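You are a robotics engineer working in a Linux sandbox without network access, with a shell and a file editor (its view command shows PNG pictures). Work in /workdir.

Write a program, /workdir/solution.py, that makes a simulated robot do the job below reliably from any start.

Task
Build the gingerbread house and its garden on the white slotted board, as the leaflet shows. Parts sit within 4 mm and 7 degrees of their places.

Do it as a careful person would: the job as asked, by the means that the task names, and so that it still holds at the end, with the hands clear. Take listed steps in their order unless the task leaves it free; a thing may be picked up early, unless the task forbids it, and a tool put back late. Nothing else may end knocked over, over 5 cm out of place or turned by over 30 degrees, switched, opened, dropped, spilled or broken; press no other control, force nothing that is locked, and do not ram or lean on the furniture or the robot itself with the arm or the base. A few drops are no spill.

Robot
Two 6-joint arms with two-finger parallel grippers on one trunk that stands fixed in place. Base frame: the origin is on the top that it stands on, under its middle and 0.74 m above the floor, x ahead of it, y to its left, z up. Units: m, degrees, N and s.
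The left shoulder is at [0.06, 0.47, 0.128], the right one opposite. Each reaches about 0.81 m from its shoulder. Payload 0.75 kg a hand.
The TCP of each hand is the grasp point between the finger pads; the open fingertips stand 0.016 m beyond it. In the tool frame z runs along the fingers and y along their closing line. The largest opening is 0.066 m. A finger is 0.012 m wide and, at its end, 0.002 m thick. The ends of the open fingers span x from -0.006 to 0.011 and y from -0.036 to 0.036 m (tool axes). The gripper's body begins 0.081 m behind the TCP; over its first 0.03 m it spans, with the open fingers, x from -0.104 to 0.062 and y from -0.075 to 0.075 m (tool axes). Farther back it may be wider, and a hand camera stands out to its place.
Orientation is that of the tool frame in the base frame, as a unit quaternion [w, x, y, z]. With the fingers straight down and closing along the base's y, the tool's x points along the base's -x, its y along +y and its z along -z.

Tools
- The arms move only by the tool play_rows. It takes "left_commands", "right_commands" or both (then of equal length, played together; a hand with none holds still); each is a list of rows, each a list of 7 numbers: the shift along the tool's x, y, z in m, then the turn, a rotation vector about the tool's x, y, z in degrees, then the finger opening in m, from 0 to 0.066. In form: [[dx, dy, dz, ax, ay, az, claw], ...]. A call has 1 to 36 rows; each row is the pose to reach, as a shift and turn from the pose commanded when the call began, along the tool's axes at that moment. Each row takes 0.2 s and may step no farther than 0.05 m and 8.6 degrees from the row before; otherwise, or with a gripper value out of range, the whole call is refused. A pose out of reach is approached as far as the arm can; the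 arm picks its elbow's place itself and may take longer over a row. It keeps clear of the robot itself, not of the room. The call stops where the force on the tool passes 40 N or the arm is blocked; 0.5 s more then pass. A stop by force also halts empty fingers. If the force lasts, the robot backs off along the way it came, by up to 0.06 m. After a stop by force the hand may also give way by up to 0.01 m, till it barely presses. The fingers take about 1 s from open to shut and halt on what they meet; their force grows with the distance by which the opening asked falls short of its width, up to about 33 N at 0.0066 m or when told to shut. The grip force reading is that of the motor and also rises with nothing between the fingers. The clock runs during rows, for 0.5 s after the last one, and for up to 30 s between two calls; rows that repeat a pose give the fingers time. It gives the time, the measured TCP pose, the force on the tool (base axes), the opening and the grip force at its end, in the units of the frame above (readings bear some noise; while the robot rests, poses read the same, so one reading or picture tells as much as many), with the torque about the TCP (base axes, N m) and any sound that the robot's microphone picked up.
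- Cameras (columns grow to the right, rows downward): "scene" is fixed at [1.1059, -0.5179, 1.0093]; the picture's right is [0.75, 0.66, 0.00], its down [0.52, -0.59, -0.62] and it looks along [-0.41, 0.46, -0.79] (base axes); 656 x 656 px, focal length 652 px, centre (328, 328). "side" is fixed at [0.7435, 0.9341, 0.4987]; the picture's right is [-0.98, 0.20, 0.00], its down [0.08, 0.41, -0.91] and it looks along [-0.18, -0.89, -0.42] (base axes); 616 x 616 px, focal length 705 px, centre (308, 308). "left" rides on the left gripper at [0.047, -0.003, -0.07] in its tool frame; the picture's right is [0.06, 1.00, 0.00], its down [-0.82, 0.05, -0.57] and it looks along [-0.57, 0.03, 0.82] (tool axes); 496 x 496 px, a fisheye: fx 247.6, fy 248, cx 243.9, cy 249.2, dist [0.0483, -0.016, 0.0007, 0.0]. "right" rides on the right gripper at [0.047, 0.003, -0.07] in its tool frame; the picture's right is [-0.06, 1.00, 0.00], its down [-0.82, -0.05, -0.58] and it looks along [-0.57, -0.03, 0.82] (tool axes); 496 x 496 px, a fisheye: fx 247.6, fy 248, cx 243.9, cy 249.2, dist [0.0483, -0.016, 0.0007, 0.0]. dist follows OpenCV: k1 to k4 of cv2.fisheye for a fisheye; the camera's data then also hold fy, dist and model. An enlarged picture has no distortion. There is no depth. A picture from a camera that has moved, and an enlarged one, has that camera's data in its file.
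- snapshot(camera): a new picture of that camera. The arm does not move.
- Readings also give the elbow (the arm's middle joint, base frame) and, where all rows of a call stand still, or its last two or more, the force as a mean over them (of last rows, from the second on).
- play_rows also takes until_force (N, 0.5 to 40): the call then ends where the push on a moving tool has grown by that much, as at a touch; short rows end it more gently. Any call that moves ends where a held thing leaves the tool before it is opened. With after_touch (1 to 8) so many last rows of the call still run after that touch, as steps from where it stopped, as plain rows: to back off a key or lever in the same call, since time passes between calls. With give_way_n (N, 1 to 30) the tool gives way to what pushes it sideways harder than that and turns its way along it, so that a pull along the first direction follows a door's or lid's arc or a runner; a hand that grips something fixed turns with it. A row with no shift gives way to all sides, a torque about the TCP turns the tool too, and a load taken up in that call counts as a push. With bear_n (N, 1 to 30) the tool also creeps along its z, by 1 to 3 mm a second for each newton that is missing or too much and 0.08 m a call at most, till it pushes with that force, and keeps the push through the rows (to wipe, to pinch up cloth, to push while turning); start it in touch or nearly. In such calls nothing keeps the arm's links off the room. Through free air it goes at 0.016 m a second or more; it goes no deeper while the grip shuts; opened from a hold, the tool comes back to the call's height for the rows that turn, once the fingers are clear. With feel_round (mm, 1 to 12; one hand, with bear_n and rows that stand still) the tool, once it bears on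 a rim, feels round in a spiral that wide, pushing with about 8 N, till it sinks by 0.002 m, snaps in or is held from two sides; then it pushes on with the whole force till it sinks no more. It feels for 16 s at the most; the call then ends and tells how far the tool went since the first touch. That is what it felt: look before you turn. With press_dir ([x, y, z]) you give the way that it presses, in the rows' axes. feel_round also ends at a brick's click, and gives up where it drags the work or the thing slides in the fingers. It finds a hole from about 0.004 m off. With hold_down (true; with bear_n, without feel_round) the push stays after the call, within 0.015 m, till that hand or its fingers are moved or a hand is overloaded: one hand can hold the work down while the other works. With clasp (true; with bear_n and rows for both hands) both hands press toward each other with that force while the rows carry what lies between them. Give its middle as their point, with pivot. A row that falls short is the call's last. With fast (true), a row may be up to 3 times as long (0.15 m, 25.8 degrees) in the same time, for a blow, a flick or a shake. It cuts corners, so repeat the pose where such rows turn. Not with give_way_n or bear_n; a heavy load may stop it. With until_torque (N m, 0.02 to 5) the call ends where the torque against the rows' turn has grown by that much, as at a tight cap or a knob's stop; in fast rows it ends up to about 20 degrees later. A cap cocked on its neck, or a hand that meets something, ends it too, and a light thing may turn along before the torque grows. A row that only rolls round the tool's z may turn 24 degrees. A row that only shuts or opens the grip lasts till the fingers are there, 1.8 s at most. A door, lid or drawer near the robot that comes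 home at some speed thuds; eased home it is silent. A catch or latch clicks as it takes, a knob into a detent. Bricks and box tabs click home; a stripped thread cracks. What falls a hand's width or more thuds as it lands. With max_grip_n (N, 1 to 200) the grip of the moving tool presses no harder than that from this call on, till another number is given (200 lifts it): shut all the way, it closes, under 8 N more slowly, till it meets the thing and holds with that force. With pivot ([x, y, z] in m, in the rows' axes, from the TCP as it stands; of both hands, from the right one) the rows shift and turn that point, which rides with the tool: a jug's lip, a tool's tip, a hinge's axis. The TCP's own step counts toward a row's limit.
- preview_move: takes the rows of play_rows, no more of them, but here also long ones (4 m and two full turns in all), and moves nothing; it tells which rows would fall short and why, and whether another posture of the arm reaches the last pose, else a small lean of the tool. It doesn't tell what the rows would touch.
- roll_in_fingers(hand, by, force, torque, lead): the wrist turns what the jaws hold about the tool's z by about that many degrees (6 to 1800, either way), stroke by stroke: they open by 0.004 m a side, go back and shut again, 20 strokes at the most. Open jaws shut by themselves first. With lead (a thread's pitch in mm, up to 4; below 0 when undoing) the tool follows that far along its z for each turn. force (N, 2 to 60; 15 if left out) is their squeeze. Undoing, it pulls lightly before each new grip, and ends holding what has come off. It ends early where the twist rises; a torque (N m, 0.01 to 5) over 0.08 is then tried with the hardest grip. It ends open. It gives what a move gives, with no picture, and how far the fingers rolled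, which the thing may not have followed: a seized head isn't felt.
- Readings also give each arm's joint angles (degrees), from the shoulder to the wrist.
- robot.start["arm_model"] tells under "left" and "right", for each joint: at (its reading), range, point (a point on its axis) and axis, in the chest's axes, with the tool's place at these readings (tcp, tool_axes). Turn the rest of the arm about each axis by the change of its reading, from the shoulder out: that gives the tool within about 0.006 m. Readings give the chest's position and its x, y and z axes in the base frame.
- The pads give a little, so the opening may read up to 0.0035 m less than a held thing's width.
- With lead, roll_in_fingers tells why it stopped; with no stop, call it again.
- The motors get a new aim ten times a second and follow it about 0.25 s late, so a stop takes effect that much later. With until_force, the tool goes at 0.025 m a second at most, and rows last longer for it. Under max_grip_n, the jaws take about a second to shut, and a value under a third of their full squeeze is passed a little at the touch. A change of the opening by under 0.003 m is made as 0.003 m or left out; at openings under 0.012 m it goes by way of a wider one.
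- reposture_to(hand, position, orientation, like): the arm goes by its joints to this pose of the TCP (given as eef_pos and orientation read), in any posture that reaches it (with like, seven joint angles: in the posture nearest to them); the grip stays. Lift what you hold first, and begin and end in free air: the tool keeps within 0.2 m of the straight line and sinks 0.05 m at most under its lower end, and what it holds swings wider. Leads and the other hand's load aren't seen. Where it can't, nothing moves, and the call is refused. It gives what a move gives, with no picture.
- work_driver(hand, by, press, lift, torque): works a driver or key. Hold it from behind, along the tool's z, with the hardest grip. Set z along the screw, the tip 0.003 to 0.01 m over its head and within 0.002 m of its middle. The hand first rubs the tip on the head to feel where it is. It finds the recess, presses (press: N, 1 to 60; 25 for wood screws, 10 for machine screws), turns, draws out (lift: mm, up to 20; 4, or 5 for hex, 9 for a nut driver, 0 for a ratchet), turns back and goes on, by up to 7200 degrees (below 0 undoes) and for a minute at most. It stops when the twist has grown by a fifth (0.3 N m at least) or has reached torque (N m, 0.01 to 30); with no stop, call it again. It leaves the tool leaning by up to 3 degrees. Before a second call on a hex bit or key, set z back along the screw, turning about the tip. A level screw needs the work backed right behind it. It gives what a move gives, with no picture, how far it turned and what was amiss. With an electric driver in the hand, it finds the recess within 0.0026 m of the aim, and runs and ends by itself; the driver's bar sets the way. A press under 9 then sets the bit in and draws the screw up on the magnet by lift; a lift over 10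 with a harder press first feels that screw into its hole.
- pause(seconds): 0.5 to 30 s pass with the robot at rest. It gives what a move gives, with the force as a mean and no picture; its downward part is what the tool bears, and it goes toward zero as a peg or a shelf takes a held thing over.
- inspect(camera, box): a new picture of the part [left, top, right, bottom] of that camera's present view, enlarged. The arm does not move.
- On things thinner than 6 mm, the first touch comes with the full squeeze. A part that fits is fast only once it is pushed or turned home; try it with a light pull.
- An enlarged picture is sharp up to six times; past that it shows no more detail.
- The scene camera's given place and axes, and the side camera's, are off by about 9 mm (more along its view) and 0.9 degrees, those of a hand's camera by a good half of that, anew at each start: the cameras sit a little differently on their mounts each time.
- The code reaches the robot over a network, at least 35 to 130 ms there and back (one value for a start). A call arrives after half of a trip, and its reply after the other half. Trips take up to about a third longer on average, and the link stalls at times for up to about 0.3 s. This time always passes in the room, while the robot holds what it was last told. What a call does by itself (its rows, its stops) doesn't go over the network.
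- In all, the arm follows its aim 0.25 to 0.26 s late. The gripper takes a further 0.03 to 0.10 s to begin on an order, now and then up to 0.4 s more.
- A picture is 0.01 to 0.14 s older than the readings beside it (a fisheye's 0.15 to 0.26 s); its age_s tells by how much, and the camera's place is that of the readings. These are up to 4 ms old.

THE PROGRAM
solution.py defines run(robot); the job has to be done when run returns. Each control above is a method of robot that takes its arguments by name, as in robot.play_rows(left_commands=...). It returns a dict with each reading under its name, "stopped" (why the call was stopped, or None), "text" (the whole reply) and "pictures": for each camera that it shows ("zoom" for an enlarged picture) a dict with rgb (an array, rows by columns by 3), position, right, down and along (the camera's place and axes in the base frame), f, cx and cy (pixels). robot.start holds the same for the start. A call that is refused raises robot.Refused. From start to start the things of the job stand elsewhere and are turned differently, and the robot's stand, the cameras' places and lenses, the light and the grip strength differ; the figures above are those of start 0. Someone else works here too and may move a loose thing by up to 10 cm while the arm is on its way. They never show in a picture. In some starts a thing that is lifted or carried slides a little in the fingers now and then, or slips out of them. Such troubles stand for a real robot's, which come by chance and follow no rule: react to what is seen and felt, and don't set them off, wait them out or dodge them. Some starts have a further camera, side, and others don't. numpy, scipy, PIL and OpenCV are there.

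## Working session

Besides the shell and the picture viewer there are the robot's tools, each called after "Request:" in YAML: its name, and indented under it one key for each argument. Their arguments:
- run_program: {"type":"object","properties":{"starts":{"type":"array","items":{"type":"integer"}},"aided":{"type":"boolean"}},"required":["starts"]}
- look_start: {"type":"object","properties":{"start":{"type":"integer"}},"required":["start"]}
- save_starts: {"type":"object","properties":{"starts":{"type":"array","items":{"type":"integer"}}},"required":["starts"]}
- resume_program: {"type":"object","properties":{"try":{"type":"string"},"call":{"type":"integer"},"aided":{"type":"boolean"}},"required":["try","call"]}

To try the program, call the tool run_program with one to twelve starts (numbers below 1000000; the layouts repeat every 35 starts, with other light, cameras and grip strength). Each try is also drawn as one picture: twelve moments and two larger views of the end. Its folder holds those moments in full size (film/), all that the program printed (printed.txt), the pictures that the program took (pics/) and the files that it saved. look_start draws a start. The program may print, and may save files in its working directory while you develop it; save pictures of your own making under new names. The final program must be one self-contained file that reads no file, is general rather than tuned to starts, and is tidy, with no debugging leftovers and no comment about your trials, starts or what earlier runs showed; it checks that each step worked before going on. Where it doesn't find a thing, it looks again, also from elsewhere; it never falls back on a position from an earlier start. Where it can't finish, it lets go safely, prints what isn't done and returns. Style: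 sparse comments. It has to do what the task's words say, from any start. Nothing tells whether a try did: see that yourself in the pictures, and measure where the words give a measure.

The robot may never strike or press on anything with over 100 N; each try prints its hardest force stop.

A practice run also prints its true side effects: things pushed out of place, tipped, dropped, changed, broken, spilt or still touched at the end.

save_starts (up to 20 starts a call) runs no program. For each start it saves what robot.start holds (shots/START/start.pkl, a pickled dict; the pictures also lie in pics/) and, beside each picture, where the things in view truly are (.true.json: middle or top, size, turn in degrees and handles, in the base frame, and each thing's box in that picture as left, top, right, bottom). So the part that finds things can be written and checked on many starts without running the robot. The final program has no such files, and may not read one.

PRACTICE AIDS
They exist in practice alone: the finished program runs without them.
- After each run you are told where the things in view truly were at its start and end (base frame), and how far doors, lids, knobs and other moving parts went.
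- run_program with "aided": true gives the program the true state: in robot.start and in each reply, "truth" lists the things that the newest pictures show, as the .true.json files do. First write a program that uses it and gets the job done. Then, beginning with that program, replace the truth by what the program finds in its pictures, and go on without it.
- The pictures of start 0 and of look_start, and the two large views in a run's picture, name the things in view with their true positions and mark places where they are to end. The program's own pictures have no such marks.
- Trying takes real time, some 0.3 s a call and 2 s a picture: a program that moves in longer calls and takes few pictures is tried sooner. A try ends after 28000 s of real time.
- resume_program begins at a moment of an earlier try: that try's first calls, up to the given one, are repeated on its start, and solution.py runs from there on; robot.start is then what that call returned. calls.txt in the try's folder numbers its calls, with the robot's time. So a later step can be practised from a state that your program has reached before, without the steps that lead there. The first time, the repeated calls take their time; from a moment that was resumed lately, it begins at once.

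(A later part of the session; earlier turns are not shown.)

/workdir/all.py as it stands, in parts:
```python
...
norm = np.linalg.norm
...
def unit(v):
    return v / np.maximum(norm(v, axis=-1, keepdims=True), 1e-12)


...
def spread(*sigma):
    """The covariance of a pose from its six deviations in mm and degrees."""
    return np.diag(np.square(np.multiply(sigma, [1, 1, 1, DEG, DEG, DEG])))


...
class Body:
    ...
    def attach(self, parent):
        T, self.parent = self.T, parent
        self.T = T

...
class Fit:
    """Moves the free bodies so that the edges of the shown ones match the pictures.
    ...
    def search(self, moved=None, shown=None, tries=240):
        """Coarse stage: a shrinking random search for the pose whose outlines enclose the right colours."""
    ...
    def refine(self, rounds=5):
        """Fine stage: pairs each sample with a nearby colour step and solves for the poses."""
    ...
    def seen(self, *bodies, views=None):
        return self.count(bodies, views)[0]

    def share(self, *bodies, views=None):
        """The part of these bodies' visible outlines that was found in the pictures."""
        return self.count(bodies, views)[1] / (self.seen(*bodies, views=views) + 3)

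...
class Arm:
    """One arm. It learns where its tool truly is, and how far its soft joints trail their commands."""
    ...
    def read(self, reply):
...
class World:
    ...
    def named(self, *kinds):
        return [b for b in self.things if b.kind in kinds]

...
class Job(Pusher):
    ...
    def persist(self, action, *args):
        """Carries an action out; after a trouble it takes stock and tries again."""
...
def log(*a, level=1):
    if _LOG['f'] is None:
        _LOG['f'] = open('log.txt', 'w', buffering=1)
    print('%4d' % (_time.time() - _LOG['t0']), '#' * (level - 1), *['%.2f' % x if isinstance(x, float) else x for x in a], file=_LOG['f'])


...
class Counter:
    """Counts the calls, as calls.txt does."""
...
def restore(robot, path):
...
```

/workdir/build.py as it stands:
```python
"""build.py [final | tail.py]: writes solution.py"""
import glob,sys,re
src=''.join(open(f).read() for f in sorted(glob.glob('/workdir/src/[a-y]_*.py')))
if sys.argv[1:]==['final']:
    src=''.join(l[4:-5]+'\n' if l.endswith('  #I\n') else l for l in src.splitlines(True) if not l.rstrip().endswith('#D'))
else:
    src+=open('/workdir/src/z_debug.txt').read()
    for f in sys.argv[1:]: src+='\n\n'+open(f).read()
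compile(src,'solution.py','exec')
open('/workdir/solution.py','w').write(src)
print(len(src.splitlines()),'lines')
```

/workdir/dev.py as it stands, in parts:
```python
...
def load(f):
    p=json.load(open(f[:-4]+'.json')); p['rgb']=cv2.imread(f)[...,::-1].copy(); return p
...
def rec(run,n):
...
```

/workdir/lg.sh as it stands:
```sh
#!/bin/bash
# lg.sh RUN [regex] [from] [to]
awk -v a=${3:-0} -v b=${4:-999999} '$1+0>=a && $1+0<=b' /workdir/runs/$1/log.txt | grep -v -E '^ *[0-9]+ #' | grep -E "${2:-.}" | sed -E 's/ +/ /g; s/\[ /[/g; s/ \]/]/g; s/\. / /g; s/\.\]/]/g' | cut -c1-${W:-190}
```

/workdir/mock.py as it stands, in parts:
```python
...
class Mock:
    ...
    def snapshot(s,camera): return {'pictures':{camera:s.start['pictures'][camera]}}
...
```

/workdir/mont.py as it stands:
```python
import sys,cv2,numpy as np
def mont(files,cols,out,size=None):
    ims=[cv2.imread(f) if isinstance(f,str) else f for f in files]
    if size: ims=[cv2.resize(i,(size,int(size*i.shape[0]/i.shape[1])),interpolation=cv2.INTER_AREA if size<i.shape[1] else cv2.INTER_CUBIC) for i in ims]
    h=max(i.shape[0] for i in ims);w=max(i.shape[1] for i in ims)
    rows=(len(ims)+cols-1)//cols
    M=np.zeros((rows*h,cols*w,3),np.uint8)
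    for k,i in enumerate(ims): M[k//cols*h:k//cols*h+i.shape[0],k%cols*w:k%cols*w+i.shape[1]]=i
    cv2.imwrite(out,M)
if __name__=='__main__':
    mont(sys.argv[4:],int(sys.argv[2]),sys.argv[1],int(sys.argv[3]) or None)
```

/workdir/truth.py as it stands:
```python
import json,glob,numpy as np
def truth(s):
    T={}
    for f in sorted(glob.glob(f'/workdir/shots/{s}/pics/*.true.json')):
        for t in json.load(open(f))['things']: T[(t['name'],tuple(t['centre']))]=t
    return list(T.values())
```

```bash
cd /workdir && cat > t45.py <<'EOF'
# roof offsets round the board's pushes
from dev import *
import re
for run in sys.argv[1:]:
    L=open(f'runs/{run}/log.txt').read().split('\n')
    k=[i for i,l in enumerate(L) if 'CHECKPOINT step8' in l]
    if not k: continue
    L=L[k[0]:]; out=[]; want=True
    for l in L:
        m=re.search(r"PUSH board .* \('(\w+)', array\(\[(.*?)\]\), array\(\[(.*?)\]\), array\(\[(.*?)\]",l)
        if m:
            r=Rotation.from_rotvec(np.radians(eval(m[3]))).as_matrix(); s=np.array(eval(m[4]))
            out.append('| %s%d t%d,%d r%d'%(m[1][0],norm(s),np.degrees(np.arcsin(-r[0,2])),np.degrees(np.arcsin(-r[1,2])),np.degrees(np.arctan2(r[1,0],r[0,0])))); want=True
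        m=re.search(r'observe (\w*s\w*) .*rec (\d+)',l)
        if m and (want or m[1]=='shhsss'):
            V,B,A,d=rec(run,int(m[2]))
            for b,p in zip(B,d['parents']):
                if p>=0: b.attach(B[p])
            R=sorted([b for b in B if b.kind=='roof'],key=lambda r:r.rel[0,3])
            f=Fit(V,R+[b for b in B if b.kind in('wall','ridge')],{r:spread(4,.5,.3,.3,.3,.5) for r in R},B).search().refine()
            o=[(r.rel[1,3]-35) if f.seen(r)>60 and f.share(r)>.5 else np.nan for r in R]
            if np.isfinite(o).all(): out.append('(%.1f %.1f)'%tuple(o)); want=False
    print(run[-3:],' '.join(out),flush=True)
EOF
python3 t45.py $(ls runs | grep -E '^02[01]') > v/o1.txt & python3 t45.py $(ls runs | grep -E '^(022|019)') > v/o2.txt; wait; cat v/o1.txt v/o2.txt
```

```text
175 (0.6 0.8) | r151 t14,0 r-89 | r158 t45,0 r-179 | l180 t-12,-43 r171 | l40 t0,-16 r90 | l28 t-11,16 r-90 (0.0 -0.0) (0.2 0.0) (0.1 0.0) | l104 t14,16 r89 | l60 t-12,31 r89 | l74 t29,0 r0 | l29 t13,0 r-179 (0.2 0.1) (0.2 0.1) (0.1 0.1) (0.1 0.1)
176 (-0.4 -0.6) | r157 t13,0 r0 | r159 t14,-16 r-89 (-0.2 -1.0) (-0.2 -1.0) (-0.2 -0.9) (-0.2 -0.9) | l161 t14,0 r89 (-0.2 -1.1) (-0.3 -1.2) (-0.3 -1.2) (-0.3 -1.2)
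177 (-0.4 0.3) | r179 t13,0 r0 | r187 t29,0 r0 | l23 t0,-17 r0 (-0.3 -0.0) (1.5 0.4) (1.5 0.4) | l197 t13,-16 r90 (1.4 0.4)
180 (-0.3 0.2) | r188 t13,0 r0 | r198 t13,-16 r90 | l17 t0,-17 r0 (-1.7 1.6) (-1.9 1.5) (-1.9 1.4) (-2.0 1.5) (-2.0 1.5) | l186 t13,-16 r90 (-1.9 1.3) (-1.2 1.3) (-1.2 1.3)
181 (-1.6 -0.5) | r207 t14,0 r-89 | r108 t29,0 r-90 | r58 t45,0 r-179 | l67 t0,-16 r179 (-1.5 -0.7) (-1.4 -0.7) (-1.4 -0.7) | l119 t13,-16 r90 | l131 t14,0 r89 (-1.6 -0.7) (-1.2 -0.7)
182 (1.3 2.2) | r158 t13,0 r-179 | r168 t45,-11 r-163 | l21 t14,0 r89 (0.2 1.7) (0.8 1.9) (0.8 1.9) (0.8 1.9) (0.8 1.9) | l163 t30,-14 r9 (0.8 1.9) (0.8 1.9) (0.8 1.9) (0.9 1.9) (0.9 1.9)
195 (-0.6 0.7) | r171 t14,-16 r-89 | r184 t30,-14 r9 (-2.5 1.6) (-2.3 2.2) (-2.3 2.2) (-2.3 2.2) (-2.3 2.2) (-2.3 2.2) | l104 t13,0 r-179 (-2.5 2.1) (-2.4 2.1) (-2.4 2.1)
185 (0.9 -1.2) | r152 t14,0 r-89 | r162 t14,-30 r-89 (1.0 -0.9) (1.3 -1.0) | l160 t30,-14 r9 | r28 t14,0 r89 (0.9 -1.3) (0.9 -1.3)
186 (-1.4 -0.8) | r189 t14,0 r-89 | r198 t14,-16 r-175 (2.9 -5.4) | r17 t14,-16 r-89 (4.3 -5.4) (3.5 -3.5) (3.5 -3.5) | l200 t13,-16 r90 (3.5 -3.5) (3.6 -3.4) (3.6 -3.4) (3.6 -3.4)
187 (1.2 -0.1) | r169 t14,0 r89 | r176 t30,0 r-179 | l17 t14,0 r89 | l17 t14,-16 r-89 (2.1 0.2) (1.3 0.1) | l171 t13,-16 r90 (1.5 -0.2)
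188 (-0.1 -0.1) (-0.1 -0.1) | r139 t30,-14 r9 | r149 t29,0 r0 (-2.0 1.0) (-2.0 1.2) | l134 t14,0 r89 (-1.6 1.0)
189 (0.1 0.6) (0.1 0.7) | r147 t0,0 r89 | r156 t30,0 r-179 | l17 t0,0 r89 (-2.6 2.1) (-2.1 2.0) | l164 t14,0 r89 (-2.4 1.5) (-2.4 1.5) (-2.3 1.5)
191 (-0.0 0.7) (-0.1 0.6) | r197 t13,0 r0 | r207 t30,-14 r-90 (0.1 0.4)
193 (1.3 -1.8) (1.3 -1.9) (1.3 -1.9) | r174 t13,0 r0 | r174 t13,-16 r90 | r183 t13,-16 r90 (0.1 -1.2) (2.8 -0.1) (2.9 -0.1) (2.9 -0.1) | l201 t14,0 r89 (3.1 -0.1) (3.1 -0.1) (3.1 -0.1)
142 (-0.4 0.3) | r188 t15,0 r-89 | r197 t45,0 r-179 | l41 t0,-18 r0 | r17 t30,0 r-179
144 (-0.6 0.6) | r178 t15,0 r-89 | r187 t45,0 r-179 | l17 t14,0 r0 | l17 t0,0 r180 (-1.0 -0.1) (-0.6 0.4) | l190 t14,0 r0
145 (0.8 -0.5) | r189 t14,0 r0 | r197 t45,0 r0 (1.2 -0.5)
149 (-0.8 0.2) (-0.8 0.2) | r198 t15,0 r-89 | r209 t30,-15 r10 | l42 t-15,-17 r-4 | r17 t30,-15 r-169 (-3.5 2.8) (-3.7 1.9) (-3.5 1.9) | l199 t30,0 r-179 | r53 t30,15 r-10
157 (-0.7 -0.6) | r186 t15,0 r-89 | r193 t45,0 r-179 (-0.2 -0.1) | r22 t30,0 r-179 (-1.5 -0.1) | l17 t14,0 r0 (-0.4 -1.2) (-0.3 -0.8) (-0.3 -0.8) | l171 t14,0 r0 | l61 t14,0 r0
159 (-1.0 0.5) | r131 t29,0 r0 | r138 t29,0 r0 (-1.6 -0.1) | r151 t30,0 r-179 (-1.2 0.1) | r44 t-14,17 r-175 (-1.1 0.2) (-1.1 0.4) | l122 t15,0 r-179
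196 (-0.6 -0.4) | r146 t13,0 r0 | r146 t45,11 r-16 | l18 t13,0 r0 (-2.6 1.7) (-0.7 1.0) (-0.7 1.0) (-0.7 1.0) | l145 t14,0 r89 (-0.4 1.3) (-0.7 1.0) (-0.7 1.0) (-0.7 1.0)
197 (0.7 0.5) | r148 t14,0 r-89 (-0.3 -1.0) | r159 t30,-14 r-170 | l17 t0,0 r180 (-0.0 -0.1) (0.4 0.2) (0.4 0.1) (0.4 0.1) | l166 t30,-14 r9 | r26 t14,16 r-4 (0.2 -0.0) (0.2 -0.1) (0.2 -0.1)
198 (-0.7 -0.0) | r164 t13,0 r0 | r176 t30,0 r-179 | l18 t13,0 r0 (-0.4 0.0) (-0.7 -0.6) (-0.7 -0.6) | l202 t14,0 r89 (-0.8 -0.7) (-0.8 -0.7)
199 (0.0 0.0) | r190 t29,0 r0 | r200 t30,-14 r9 | l17 t-11,16 r89 | r12 t29,-27 r17 | r12 t45,-21 r-152 (0.2 0.3) (0.2 0.0) (0.3 0.0) | l122 t14,0 r89 (0.1 -0.1) (0.1 -0.1)
200 (-0.5 0.0) | r157 t13,0 r0 | r164 t14,-16 r4 | l18 t0,-16 r-90 (-0.3 0.0) (1.9 -0.1) | l143 t13,-16 r90 (1.9 -0.1)
201 (-0.5 -0.3) | r190 t14,-16 r4 | r200 t45,0 r-179 (1.7 -3.9) | l23 t0,-16 r-90 | l17 t0,0 r0 (2.7 -2.9) (2.4 -3.6) (2.3 -3.7) | l183 t14,0 r89 (2.2 -3.3) (2.2 -2.8) (2.2 -2.8)
202 (0.1 0.1) | r196 t13,0 r0 | r206 t30,-14 r-170 | l23 t0,-17 r0 (4.6 -4.5) (4.9 -3.6) (5.0 -3.6) | l158 t13,-16 r90 (5.0 -3.7)
203 (-2.1 -0.3) | r158 t14,0 r-89 | r171 t30,-14 r9 (-1.7 -0.8)
```

```bash
cd /workdir && python3 -c "
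import json;d=json.load(open('shots/0/pics/000_scene.true.json'));print(str(d)[:600])"; grep 'CHECKPOINT step8' runs/022_start202/log.txt runs/021_start186/log.txt; cat > x4.py <<'EOF'
RESUME = '/workdir/runs/022_start202/cp_step8.pkl'
OPT = dict(pace=9, rolls=None)
_move, _nudges = Arm.move, nudges


def move(self, *poses, pace=10., **k):
    return _move(self, *poses, pace=OPT['pace'] if pace == 9 else pace, **k)


def nudges(top):
    tools, costs, firm = _nudges(top)
    flat = np.abs(tools[:, 1, 1]) > np.abs(tools[:, 1, 0])
    return tools, costs + (0 if OPT['rolls'] is None else np.where(flat == (OPT['rolls'] == 0), 0, np.inf)), firm


Arm.move = move


def roofs(robot):
    T = robot.snapshot(camera='scene')['truth']
    T = T['scene'] if isinstance(T, dict) and 'scene' in T else T
    def get(n): return [np.array(t.get('centre', t.get('middle'))) * 1000 for t in T if n in t['name']]
    G, R, W = get('gable'), get('roof'), get('wall')
    d = unit(G[0] - G[1])
    log('ROOFS', OPT, [round(float((r - (G[0] + G[1]) / 2) @ d), 1) for r in R], [round(float((r - (G[0] + G[1]) / 2) @ d), 1) for r in get('ridge') + get('chimney')])


def run(robot):
    try:
        robot = Counter(robot)
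        job = restore(robot, RESUME)
        board = job.named('board')[0]
        push = job.push
        def pushed(*a):
            push(*a)
            try: roofs(robot)
            except Exception: log(traceback.format_exc()[-300:])
        job.push = pushed
        for k, (pace, rolls) in enumerate([(9, None), (9, 0), (9, 90), (9, 90), (4, 0), (4, 0), (16, 0), (16, 0)]):
            OPT.update(pace=pace, rolls=rolls)
            job.persist(job.slide, board, job.benches[job.arms[('left', 'right')[k % 2]]], 40)
    except Exception:
        log(traceback.format_exc()); print(traceback.format_exc()[-200:])
EOF
python3 build.py x4.py
```

```text
{'time_s': 0.0, 'things': [{'name': 'slotted house board', 'centre': [0.554, 0.058, 0.01], 'size': [0.27, 0.2, 0.02], 'yaw': -12.0, 'tilt': 0, 'foot_top_z': [0.0, 0.02], 'box': [229, 258, 392, 397]}, {'name': 'gingerbread wall', 'centre': [0.519, -0.359, 0.041], 'size': [0.08, 0.008, 0.072], 'yaw': 94.0, 'tilt': 0, 'foot_top_z': [0.005, 0.077], 'box': [95, 416, 143, 468]}, {'name': 'gingerbread wall', 'centre': [0.446, -0.189, 0.041], 'size': [0.08, 0.008, 0.072], 'yaw': 94.0, 'tilt': 0, 'foot_top_z': [0.005, 0.077], 'box': [152, 332, 192, 379]}, {'name': 'gingerbread gable', 'centre': [0.508,
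runs/022_start202/log.txt:1006  CHECKPOINT step8 call 329 cpu 96 robot t 627.50
runs/021_start186/log.txt: 945  CHECKPOINT step8 call 253 cpu 93 robot t 518.60
2527 lines
```

```bash
cd /workdir && cat x4.py && cat src/h_push.py
```

```text
RESUME = '/workdir/runs/022_start202/cp_step8.pkl'
OPT = dict(pace=9, rolls=None)
_move, _nudges = Arm.move, nudges


def move(self, *poses, pace=10., **k):
    return _move(self, *poses, pace=OPT['pace'] if pace == 9 else pace, **k)


def nudges(top):
    tools, costs, firm = _nudges(top)
    flat = np.abs(tools[:, 1, 1]) > np.abs(tools[:, 1, 0])
    return tools, costs + (0 if OPT['rolls'] is None else np.where(flat == (OPT['rolls'] == 0), 0, np.inf)), firm


Arm.move = move


def roofs(robot):
    T = robot.snapshot(camera='scene')['truth']
    T = T['scene'] if isinstance(T, dict) and 'scene' in T else T
    def get(n): return [np.array(t.get('centre', t.get('middle'))) * 1000 for t in T if n in t['name']]
    G, R, W = get('gable'), get('roof'), get('wall')
    d = unit(G[0] - G[1])
    log('ROOFS', OPT, [round(float((r - (G[0] + G[1]) / 2) @ d), 1) for r in R], [round(float((r - (G[0] + G[1]) / 2) @ d), 1) for r in get('ridge') + get('chimney')])


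def run(robot):
    try:
        robot = Counter(robot)
        job = restore(robot, RESUME)
        board = job.named('board')[0]
        push = job.push
        def pushed(*a):
            push(*a)
            try: roofs(robot)
            except Exception: log(traceback.format_exc()[-300:])
        job.push = pushed
        for k, (pace, rolls) in enumerate([(9, None), (9, 0), (9, 90), (9, 90), (4, 0), (4, 0), (16, 0), (16, 0)]):
            OPT.update(pace=pace, rolls=rolls)
            job.persist(job.slide, board, job.benches[job.arms[('left', 'right')[k % 2]]], 40)
    except Exception:
        log(traceback.format_exc()); print(traceback.format_exc()[-200:])


# ---------------------------------------------------------------- sliding the board and the racks

def slid(base, contacts, strokes, steps=10):
    """The poses that a base goes through while each of these points on it is pushed along its stroke."""
    reach = .55 * np.sqrt(4 * np.prod(base.shape.high[:2]))
    centre, yaw, poses = np.tile(base.T[:2, 3], (len(contacts), 1)), np.full(len(contacts), yaw_of(base.T)), []
    for k in range(steps):
        r, d = contacts + strokes * (k + .5) / steps - centre - strokes / steps / 2, strokes / steps
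        v = (reach ** 2 * d + r * np.sum(r * d, 1)[:, None]) / (reach ** 2 + np.sum(r * r, 1))[:, None]
        centre, yaw = centre + v, yaw + (r[:, 0] * v[:, 1] - r[:, 1] * v[:, 0]) / reach ** 2
        poses.append(turn(2, yaw))
        poses[-1][:, :2, 3] = centre
    return np.stack(poses, 1)


def miss(poses, goal):
    turned = wrap(np.arctan2(poses[..., 1, 0], poses[..., 0, 0]) - yaw_of(goal))
    return np.hypot(norm(poses[..., :2, 3] - goal[:2, 3], axis=-1), 150 * turned)


@functools.lru_cache(None)
def nudges(top):
    """Poses of the shut hand that touch a side face of this height, which stands at x = 0 facing -x, and their costs.

    A finger whose shank bears on the upper edge is firm: it can push aslant, where a fingertip would slip.
    """
    tips = np.vstack([finger.edges[:, :3] for finger in FINGERS])
    rows = []
    for forward, aside, roll in itertools.product((-25, -12, 0, 14, 30, 45), (-45, -32, -17, 0, 17, 32, 45), (0, 90, 180, 270)):
        T = turn(0, rad(aside)) @ turn(1, rad(-forward)) @ turn(2, rad(roll)) @ DOWN
        T = shift(z=top / 2 - 1 - apply(T, tips)[:, 2].min()) @ T
        low = apply(T, tips)
        if forward > -20 or roll == 180:
            rows.append((shift(-low[low[:, 2] < top, 0].max(), -apply(T, PAD)[1]) @ T,
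                         (min(forward - 5, 35) / 22) ** 2 + (aside / 30) ** 2, forward < (20 if roll % 180 else 5)))
    return [np.array(column) for column in zip(*rows)]


class Pusher(Hands):
    """Slides the bases over the table with a fingertip."""

    def strokes(self, base, goal, widest):
        """Straight pushes that bring the base near the goal, best first: cost, contact frame on the base, stroke."""
        half, rows = base.shape.high, []
        far = norm(goal[:2, 3] - base.T[:2, 3])
        for k, along, slant, length in itertools.product(range(4), np.linspace(-.7, .7, 15), range(-widest, widest + 1, 3), (.85, 1, 1.15)):
            frame = turn(2, k * np.pi / 2) @ shift(-half[k % 2], along * half[1 - k % 2])
            stroke = (base.T @ frame @ turn(2, rad(slant)))[:2, 0] * max(far, 15) * length
            if stroke @ (goal[:2, 3] - base.T[:2, 3]) > 0:
                rows.append((abs(slant) / 10, frame, stroke))
        costs, frames, strokes = map(np.array, zip(*rows))
        poses = slid(base, (base.T @ frames)[:, :2, 3], strokes)
        costs = costs + miss(poses[:, -1], goal)
        fixed, chosen = self.named('leaflet', *[k for k in BASES if k != base.kind]), []

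        def gap(T):
            return min(clearance(base.shape, T, fixed, 8, table=False))

        need = min(gap(base.T[None]) - 3, 4)
        for i in np.argsort(costs)[:600]:
            if costs[i] < miss(base.T, goal) - 3 and all(norm(frames[i, :2, 3] - c[1][:2, 3]) > 5 for c in chosen) and gap(poses[i]) > need:
                chosen.append((costs[i], frames[i], strokes[i]))
                if len(chosen) == 9:
                    break
        return chosen

    def plan_push(self, base, goal):
        tools, costs, firm = nudges(base.shape.high[2])
        riders = self.riders(base)
        bases = [b for b in self.named(*BASES) if b is not base]
        best = (np.inf,)
        options = [(*s, costs + np.where(firm == (widest > 3), 0, np.inf)) for widest in (24, 3) for s in self.strokes(base, goal, widest)]
        for cost, frame, stroke, costs in options:
            for arm in self.arms.values():
                T = base.T @ frame @ shift(-2) @ tools
                ways = [T @ shift(z=-55)] + [shift(*stroke * k) @ T for k in (0, .35, .7, 1)] + [shift(*stroke, 45) @ T]
                q = arm.joints(np.stack(ways, 1))
                total = cost / 5 + costs + self.whim(len(costs)) + strain(q).max(1) + 20 * (np.ptp(q[..., 5], axis=1) > 3)
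                order = np.argsort(total)[:40]
                order = order[total[order] < best[0]]
                if not len(order):
                    continue
                near = room(arm, q[order, :2].reshape(-1, 6), [b for b in riders if b is not base], 0, 12, table=False).reshape(-1, 2).min(1)
                rest = room(arm, q[order].reshape(-1, 6), self.others(*riders, *bases), 0, 12, table=False).reshape(-1, 6).min(1)
                squeeze = room(arm, q[order, :2].reshape(-1, 6), bases, 0, 12, table=False).reshape(-1, 2).min(1)
                free = np.minimum(near, rest)
                total = total[order] + np.where((free < 3) | (squeeze < -2.5), np.inf, ((12 - free) / 5) ** 2 + ((12 - squeeze) / 5) ** 2)
                if total.min() < best[0]:
                    i = total.argmin()
                    best = total[i], arm, frame, tools[order[i]], stroke, max(1 + squeeze[i] / 2, 2)
        return best

    def push(self, base, arm, frame, tool, stroke, standoff):
        for other in self.arms.values():
            if other is not arm:
                self.withdraw(other)

        def start(gap):
            return base.T @ frame @ shift(-gap) @ tool

        self.travel(arm, arm.joints(start(standoff) @ shift(z=-55)), 0)
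        for gap in standoff + np.array([0, 4, -2]):
            arm.move(start(gap) @ shift(z=-35))
            if not self.observe([self.glance(arm)]).sound:
                raise Interrupted('the %s is not to be seen' % base.kind)
            T = start(gap)
            arm.move(T @ shift(z=-20), T @ shift(z=-15), pace=7)
            arm.move(T, pace=5, touching=True)
            log('  at edge', gap, arm.tool.T[:3, 3] - T[:3, 3], arm.reply[arm.name + '_wrist_force'])  #D
            if apply(arm.tool.T, PAD)[2] < apply(T, PAD)[2] + 4:
                break
        else:
            arm.move(T @ shift(z=-35))
            raise Interrupted('the fingertip does not get down beside the %s' % base.kind)
        T, way = start(0), np.r_[unit(stroke), 0]
        try:
            arm.move(T, pace=4, touching=True, force=4 * way)
            arm.move(shift(*stroke) @ T, pace=9, touching=True, force=8 * way)
            log('  pushed', stroke, arm.tool.T[:3, 3] - T[:3, 3], arm.reply[arm.name + '_wrist_force'])  #D
        finally:
            gone = (apply(arm.tool.T, PAD) - apply(T, PAD))[:2]
            base.T = slid(base, (base.T @ frame)[None, :2, 3], gone[None])[0, -1]
            base.doubt(5, 5, 0, 0, 0, 2.5)
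            arm.relax()
            T = shift(*-4 * way) @ arm.tool.T
            arm.move(T, shift(z=20) @ T, shift(z=45) @ T @ shift(z=-10))
            for _ in range(2):
                fit = self.observe([self.glance(arm), self.overview()], base)
                if fit.sound and fit.share(*self.riders(base)) > .55:
                    break
                base.doubt(20, 20, 0, 0, 0, 8)

    def passing(self, base, start, end):
        """The loose parts on the table, each with its clearances from the base on the way between these poses."""
        way = np.array([blend(start, end, k) for k in np.linspace(0, 1, 16)])
        return [(part, clearance(base.shape, way, [part], 30, table=False)) for part in self.things
                if part.parent is None and part.kind not in BASES + ('leaflet',)]

    def stow(self, part):
        """Puts a part on its rack, or else on the table, where it is out of the way and can be taken anew."""
        garden = [kind for kind, _ in STEPS].index(part.kind) in GARDEN
        rack = self.named('garden rack' if garden else 'house rack')[0]
        arm = next((a for a in self.arms.values() if a.held is part), self.arms['left' if garden else 'right'])
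        self.withdraw(self.arms['right' if arm.side > 0 else 'left'])
        if part.kind in TAB:
            seats = np.array(self.seats(rack, part.kind))
            if not len(seats):
                raise Interrupted('there is no room for the %s on its rack' % part.kind)
            self.fetch(arm, part, rack, seats)
            return self.fit_in(arm, rack, seats)
        if not garden:
            seats = np.array([at(x, y, RACK_TOP, a) for x in range(20, 121, 10) for y in range(-120, 121, 10) for a in range(0, 180, 30)])
            free = clearance(part.shape, rack.T @ seats, self.others(part, rack), 25, table=False)
            overhang = (np.abs(apply(seats, part.shape.corners)[..., :2]) - rack.shape.high[:2]).max((1, 2))
            merit = np.where(free > 5, free - .3 * np.maximum(overhang, 0), -np.inf)
            seats = seats[np.argsort(-merit)[:min(120, np.isfinite(merit).sum()):3]]
            if len(seats) and (arm.held or self.plan(arm, part, rack.T @ seats)[0] < 15):
                self.fetch(arm, part, rack, seats)
                return self.lay(arm, rack, seats)
        if arm.held:
            return self.lay(arm, self.table, self.resting_places(arm, part))
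        self.set_aside(arm, part, self.detour(arm, part))

    def slide(self, base, goal, within):
        """Clears the way and pushes the base to the goal."""
        for _ in range(7):
            if miss(base.T, goal) < within:
                return
            far = norm(goal[:2, 3] - base.T[:2, 3])
            ahead = [part for part, free in self.passing(base, base.T, goal)
                     if free.min() < min(14, free[0] - 4) or free.min() < 4 and not part.shape.ball]
            for part in dict.fromkeys([arm.held for arm in self.arms.values() if arm.held] + ahead):
                self.stow(part)
            for count in range(int(far / 220) + 1, int(far / 60) + 2):
                cost, *push = self.plan_push(base, blend(base.T, goal, 1 / count))
                if cost < 12:
                    break
            log('PUSH', base.kind, tw(base.T), 'to', tw(goal), cost, push and (push[0].name, push[1][:2, 3], tw(push[2] @ DOWN)[3:], push[3]))  #D
            if cost == np.inf:
                return
            start = base.T
            self.push(base, *push)
            stirred = [part for part, free in self.passing(base, start, base.T) if free.min() < 4]
            stirred += [part for part in self.named(*LOLLIPOPS) if part.parent is base and part.T[2, 2] < .9]
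            for part in stirred:
                self.lose(part)
            self.hunt(stirred)
```

Request:
resume_program:
  try: "022_start202"
  call: 329
  aided: true

```text
start 202: the program ran to its end; ended at 1087 s after 236 calls; force stops 0; side effects: none; picture: runs/023_start202/film.png
truly, at the start (base frame, m): slotted house board middle [0.53, 0.04, 0.01], turned 90.0 degrees; gingerbread wall middle [0.5, -0.353, 0.041], turned 90.0 degrees; gingerbread wall middle [0.438, -0.177, 0.041], turned 90.0 degrees; gingerbread gable middle [0.498, -0.21, 0.056], turned 90.0 degrees; gingerbread gable middle [0.439, -0.32, 0.056], turned 90.0 degrees; chocolate door biscuit middle [0.558, -0.376, 0.034], turned 90.0 degrees; gingerbread roof middle [0.665, -0.396, 0.026], turned -140.0 degrees; gingerbread roof middle [0.657, -0.146, 0.026], turned -2.0 degrees; gingerbread ridge middle [0.556, -0.199, 0.026], turned 90.0 degrees; gingerbread chimney middle [0.373, -0.427, 0.012], turned 119.0 degrees; notched tree biscuit middle [0.398, 0.308, 0.047], turned 89.0 degrees; pointed tree biscuit middle [0.4, 0.418, 0.047], turned 89.0 degrees; gingerbread man middle [0.507, 0.362, 0.038], turned 89.0 degrees; snowman biscuit middle [0.508, 0.442, 0.037], turned 89.0 degrees; gingerbread fence middle [0.56, 0.279, 0.027], turned 89.0 degrees; gingerbread fence middle [0.561, 0.361, 0.027], turned 89.0 degrees
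truly, at the end (base frame, m): slotted house board middle [0.431, -0.203, 0.01], turned 84.0 degrees; gingerbread wall middle [0.391, -0.258, 0.042], turned 174.0 degrees; gingerbread wall middle [0.399, -0.181, 0.042], turned 173.0 degrees; gingerbread gable middle [0.349, -0.214, 0.057], turned 84.0 degrees; gingerbread gable middle [0.44, -0.224, 0.057], turned 84.0 degrees; chocolate door biscuit middle [0.452, -0.225, 0.035], turned -96.0 degrees; gingerbread roof middle [0.39, -0.256, 0.102], turned 174.0 degrees; gingerbread roof middle [0.404, -0.182, 0.102], turned -6.0 degrees; gingerbread ridge middle [0.395, -0.219, 0.113], turned 174.0 degrees; gingerbread chimney middle [0.396, -0.218, 0.138], turned -6.0 degrees; notched tree biscuit middle [0.399, 0.416, 0.047], turned 91.0 degrees; pointed tree biscuit middle [0.398, 0.526, 0.047], turned 91.0 degrees; gingerbread man middle [0.507, 0.473, 0.038], turned 91.0 degrees; snowman biscuit middle [0.506, 0.553, 0.037], turned 90.0 degrees; gingerbread fence middle [0.562, 0.391, 0.027], turned 91.0 degrees; gingerbread fence middle [0.561, 0.473, 0.027], turned 91.0 degrees
```

```bash
cd /workdir && W=220 ./lg.sh 023_start202 'ROOFS|PUSH|pushed|Traceback|Error'
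```

```text
1010 PUSH board [447.7 -203.6 0 0 0 90.4] to [452.9 190 0 0 0 89.8] 0.95 ('right', array([-135., 0]), array([0., -14., 0]), array([-1.3 , 196.83]))
1054 pushed [-1.3 196.83] [6.83 185.67 -0.94] [-5.7, -13.1, -0.1]
1066 ROOFS {'pace': 9, 'rolls': None} [2.5, -1.5] [0.0, -0.9]
1066 PUSH board [447 -17.7 0 0 0 93.3] to [452.9 190 0 0 0 89.8] 3.26 ('right', array([-135., 10]), array([45 , -25.1, -167.9]), array([-1.25, 207.75]))
1098 pushed [-1.25 207.75] [12.24 196.2 -0.29] [-3.4, -12.2, 2.1]
1111 ROOFS {'pace': 9, 'rolls': None} [2.6, -1.8] [-0.6, -0.6]
1111 PUSH board [428.8 177.3 0 0 0 99] to [445 -210 0 0 0 89.8] 0.86 ('left', array([135., -20]), array([0., 0., 180]), array([20.37, -192.75]))
1152 pushed [20.37 -192.75] [27.28 -183.74 -1.38] [-9.1, 15.2, 1.4]
1163 ROOFS {'pace': 9, 'rolls': 0} [1.7, -1.7] [-0.5, -0.5]
1164 PUSH board [437.4 -6.7 0 0 0 91.3] to [445 -210 0 0 0 89.8] 3.62 ('left', array([135., -0]), array([-68.9, -0 , 166.3]), array([4.55, -203.35]))
1199 pushed [4.55 -203.35] [23.84 -188.43 -1.65] [-7.0, 16.2, 1.9]
1212 ROOFS {'pace': 9, 'rolls': 0} [5.8, -4.8] [-0.5, -1.6]
1212 PUSH board [423.1 -191.7 0 0 0 80.3] to [452.9 190 0 0 0 89.8] 1.60 ('right', array([-135., -10]), array([11 , -11 , -89.5]), array([32.35, 188.68]))
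1250 pushed [32.35 188.68] [37.72 180.42 0.32] [-9.9, -13.2, 0.2]
1262 ROOFS {'pace': 9, 'rolls': 90} [5.5, -3.5] [0.0, -1.1]
1262 PUSH board [447.3 -10.7 0 0 0 86.4] to [452.9 190 0 0 0 89.8] 3.41 ('right', array([-135., -10]), array([10.2, -36 , -82.7]), array([12.68, 200.42]))
1290 pushed [12.68 200.42] [22.77 191.97 0.03] [-9.1, -16.8, 0.5]
1302 ROOFS {'pace': 9, 'rolls': 90} [5.2, -5.2] [-1.0, -2.0]
1302 PUSH board [444.2 179.6 0 0 0 96.2] to [445 -210 0 0 0 89.8] 1.39 ('left', array([135., -20]), array([0., 0., 90]), array([0.75, -194.78]))
1340 pushed [0.75 -194.78] [6.99 -185.61 -0.34] [-10.3, 16.9, 2.4]
1351 ROOFS {'pace': 9, 'rolls': 90} [5.7, -4.7] [-1.0, -1.0]
1351 PUSH board [442.7 -5.3 0 0 0 92.1] to [445 -210 0 0 0 89.8] 4.33 ('left', array([135., -0]), array([-35.2, -35.2, 84.9]), array([7.46, -204.58]))
1383 pushed [7.46 -204.58] [18.45 -195.15 -0.81] [-10.8, 17.6, 2.1]
1395 ROOFS {'pace': 9, 'rolls': 90} [5.4, -4.4] [0.0, -1.0]
1395 PUSH board [444.5 -200.6 0 0 0 87.2] to [452.9 190 0 0 0 89.8] 1.43 ('right', array([-135., 0]), array([0., -14., 0]), array([9.52, 195.1]))
1458 pushed [9.52 195.1] [18.93 182.16 0.28] [-6.1, -14.2, 0.4]
1469 ROOFS {'pace': 4, 'rolls': 0} [2.7, -4.7] [0.0, -1.0]
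1469 PUSH board [445.2 -17.6 0 0 0 92.4] to [452.9 190 0 0 0 89.8] 2.73 ('right', array([-135., 10]), array([-16.6, -29.8, 4.5]), array([2.28, 207.73]))
1523 pushed [2.28 207.73] [19.78 194.06 1.26] [-7.2, -17.6, 0.3]
1535 ROOFS {'pace': 4, 'rolls': 0} [1.3, -5.4] [-0.5, -1.5]
1536 PUSH board [426.3 174.5 0 0 0 98.8] to [445 -210 0 0 0 89.8] 1.09 ('left', array([135., -20]), array([0., 0., 180]), array([19.57, -191.5]))
1588 pushed [19.57 -191.5] [30.09 -178.14 1.03] [-8.7, 16.8, 1.9]
1596 ROOFS {'pace': 4, 'rolls': 0} [1.1, -5.1] [-0.5, -1.5]
1597 PUSH board [430.4 -2.4 0 0 0 89.3] to [445 -210 0 0 0 89.8] 3.40 ('left', array([135., 10]), array([0., -45., 0]), array([8.43, -207.9]))
1640 pushed [8.43 -207.9] [20.42 -199.81 -0.67] [-6.9, 16.4, 1.1]
1649 ROOFS {'pace': 4, 'rolls': 0} [0.9, -4.9] [0.0, -1.0]
1649 PUSH board [420.6 -201.5 0 0 0 83.6] to [452.9 190 0 0 0 89.8] 1.45 ('right', array([-135., -10]), array([0., -14., 0]), array([21.97, 195.18]))
1685 pushed [21.97 195.18] [28.84 188.2 1.44] [-6.5, -13.0, -0.5]
1694 ROOFS {'pace': 16, 'rolls': 0} [0.1, -5.1] [-0.0, -1.0]
1694 PUSH board [426.5 -13.1 0 0 0 93] to [452.9 190 0 0 0 89.8] 4.43 ('right', array([-135., 20]), array([-46.6, -0 , 173.9]), array([-0.09, 204.8]))
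1718 pushed [-0.09 204.8] [8.91 197.43 0.12] [-8.5, -16.3, 0.8]
1728 ROOFS {'pace': 16, 'rolls': 0} [0.5, -5.5] [-0.1, -1.1]
1752 PUSH board [417.3 184.7 0 0 0 93.3] to [445 -210 0 0 0 89.8] 0.94 ('left', array([135., -0]), array([0., 0., 180]), array([21.71, -196.66]))
1775 pushed [21.71 -196.66] [25.17 -191.67 -0.79] [-9.5, 15.0, -0.7]
1782 ROOFS {'pace': 16, 'rolls': 0} [0.7, -5.7] [-0.5, -0.5]
1798 PUSH board [429.6 -7.7 0 0 0 88] to [445 -210 0 0 0 89.8] 4.39 ('left', array([135., 10]), array([0., -45., 0]), array([3.59, -202.84]))
1821 pushed [3.59 -202.84] [16.07 -193.86 -0.75] [-8.4, 17.2, 0.5]
1829 ROOFS {'pace': 16, 'rolls': 0} [0.4, -5.4] [-0.5, -1.4]
```

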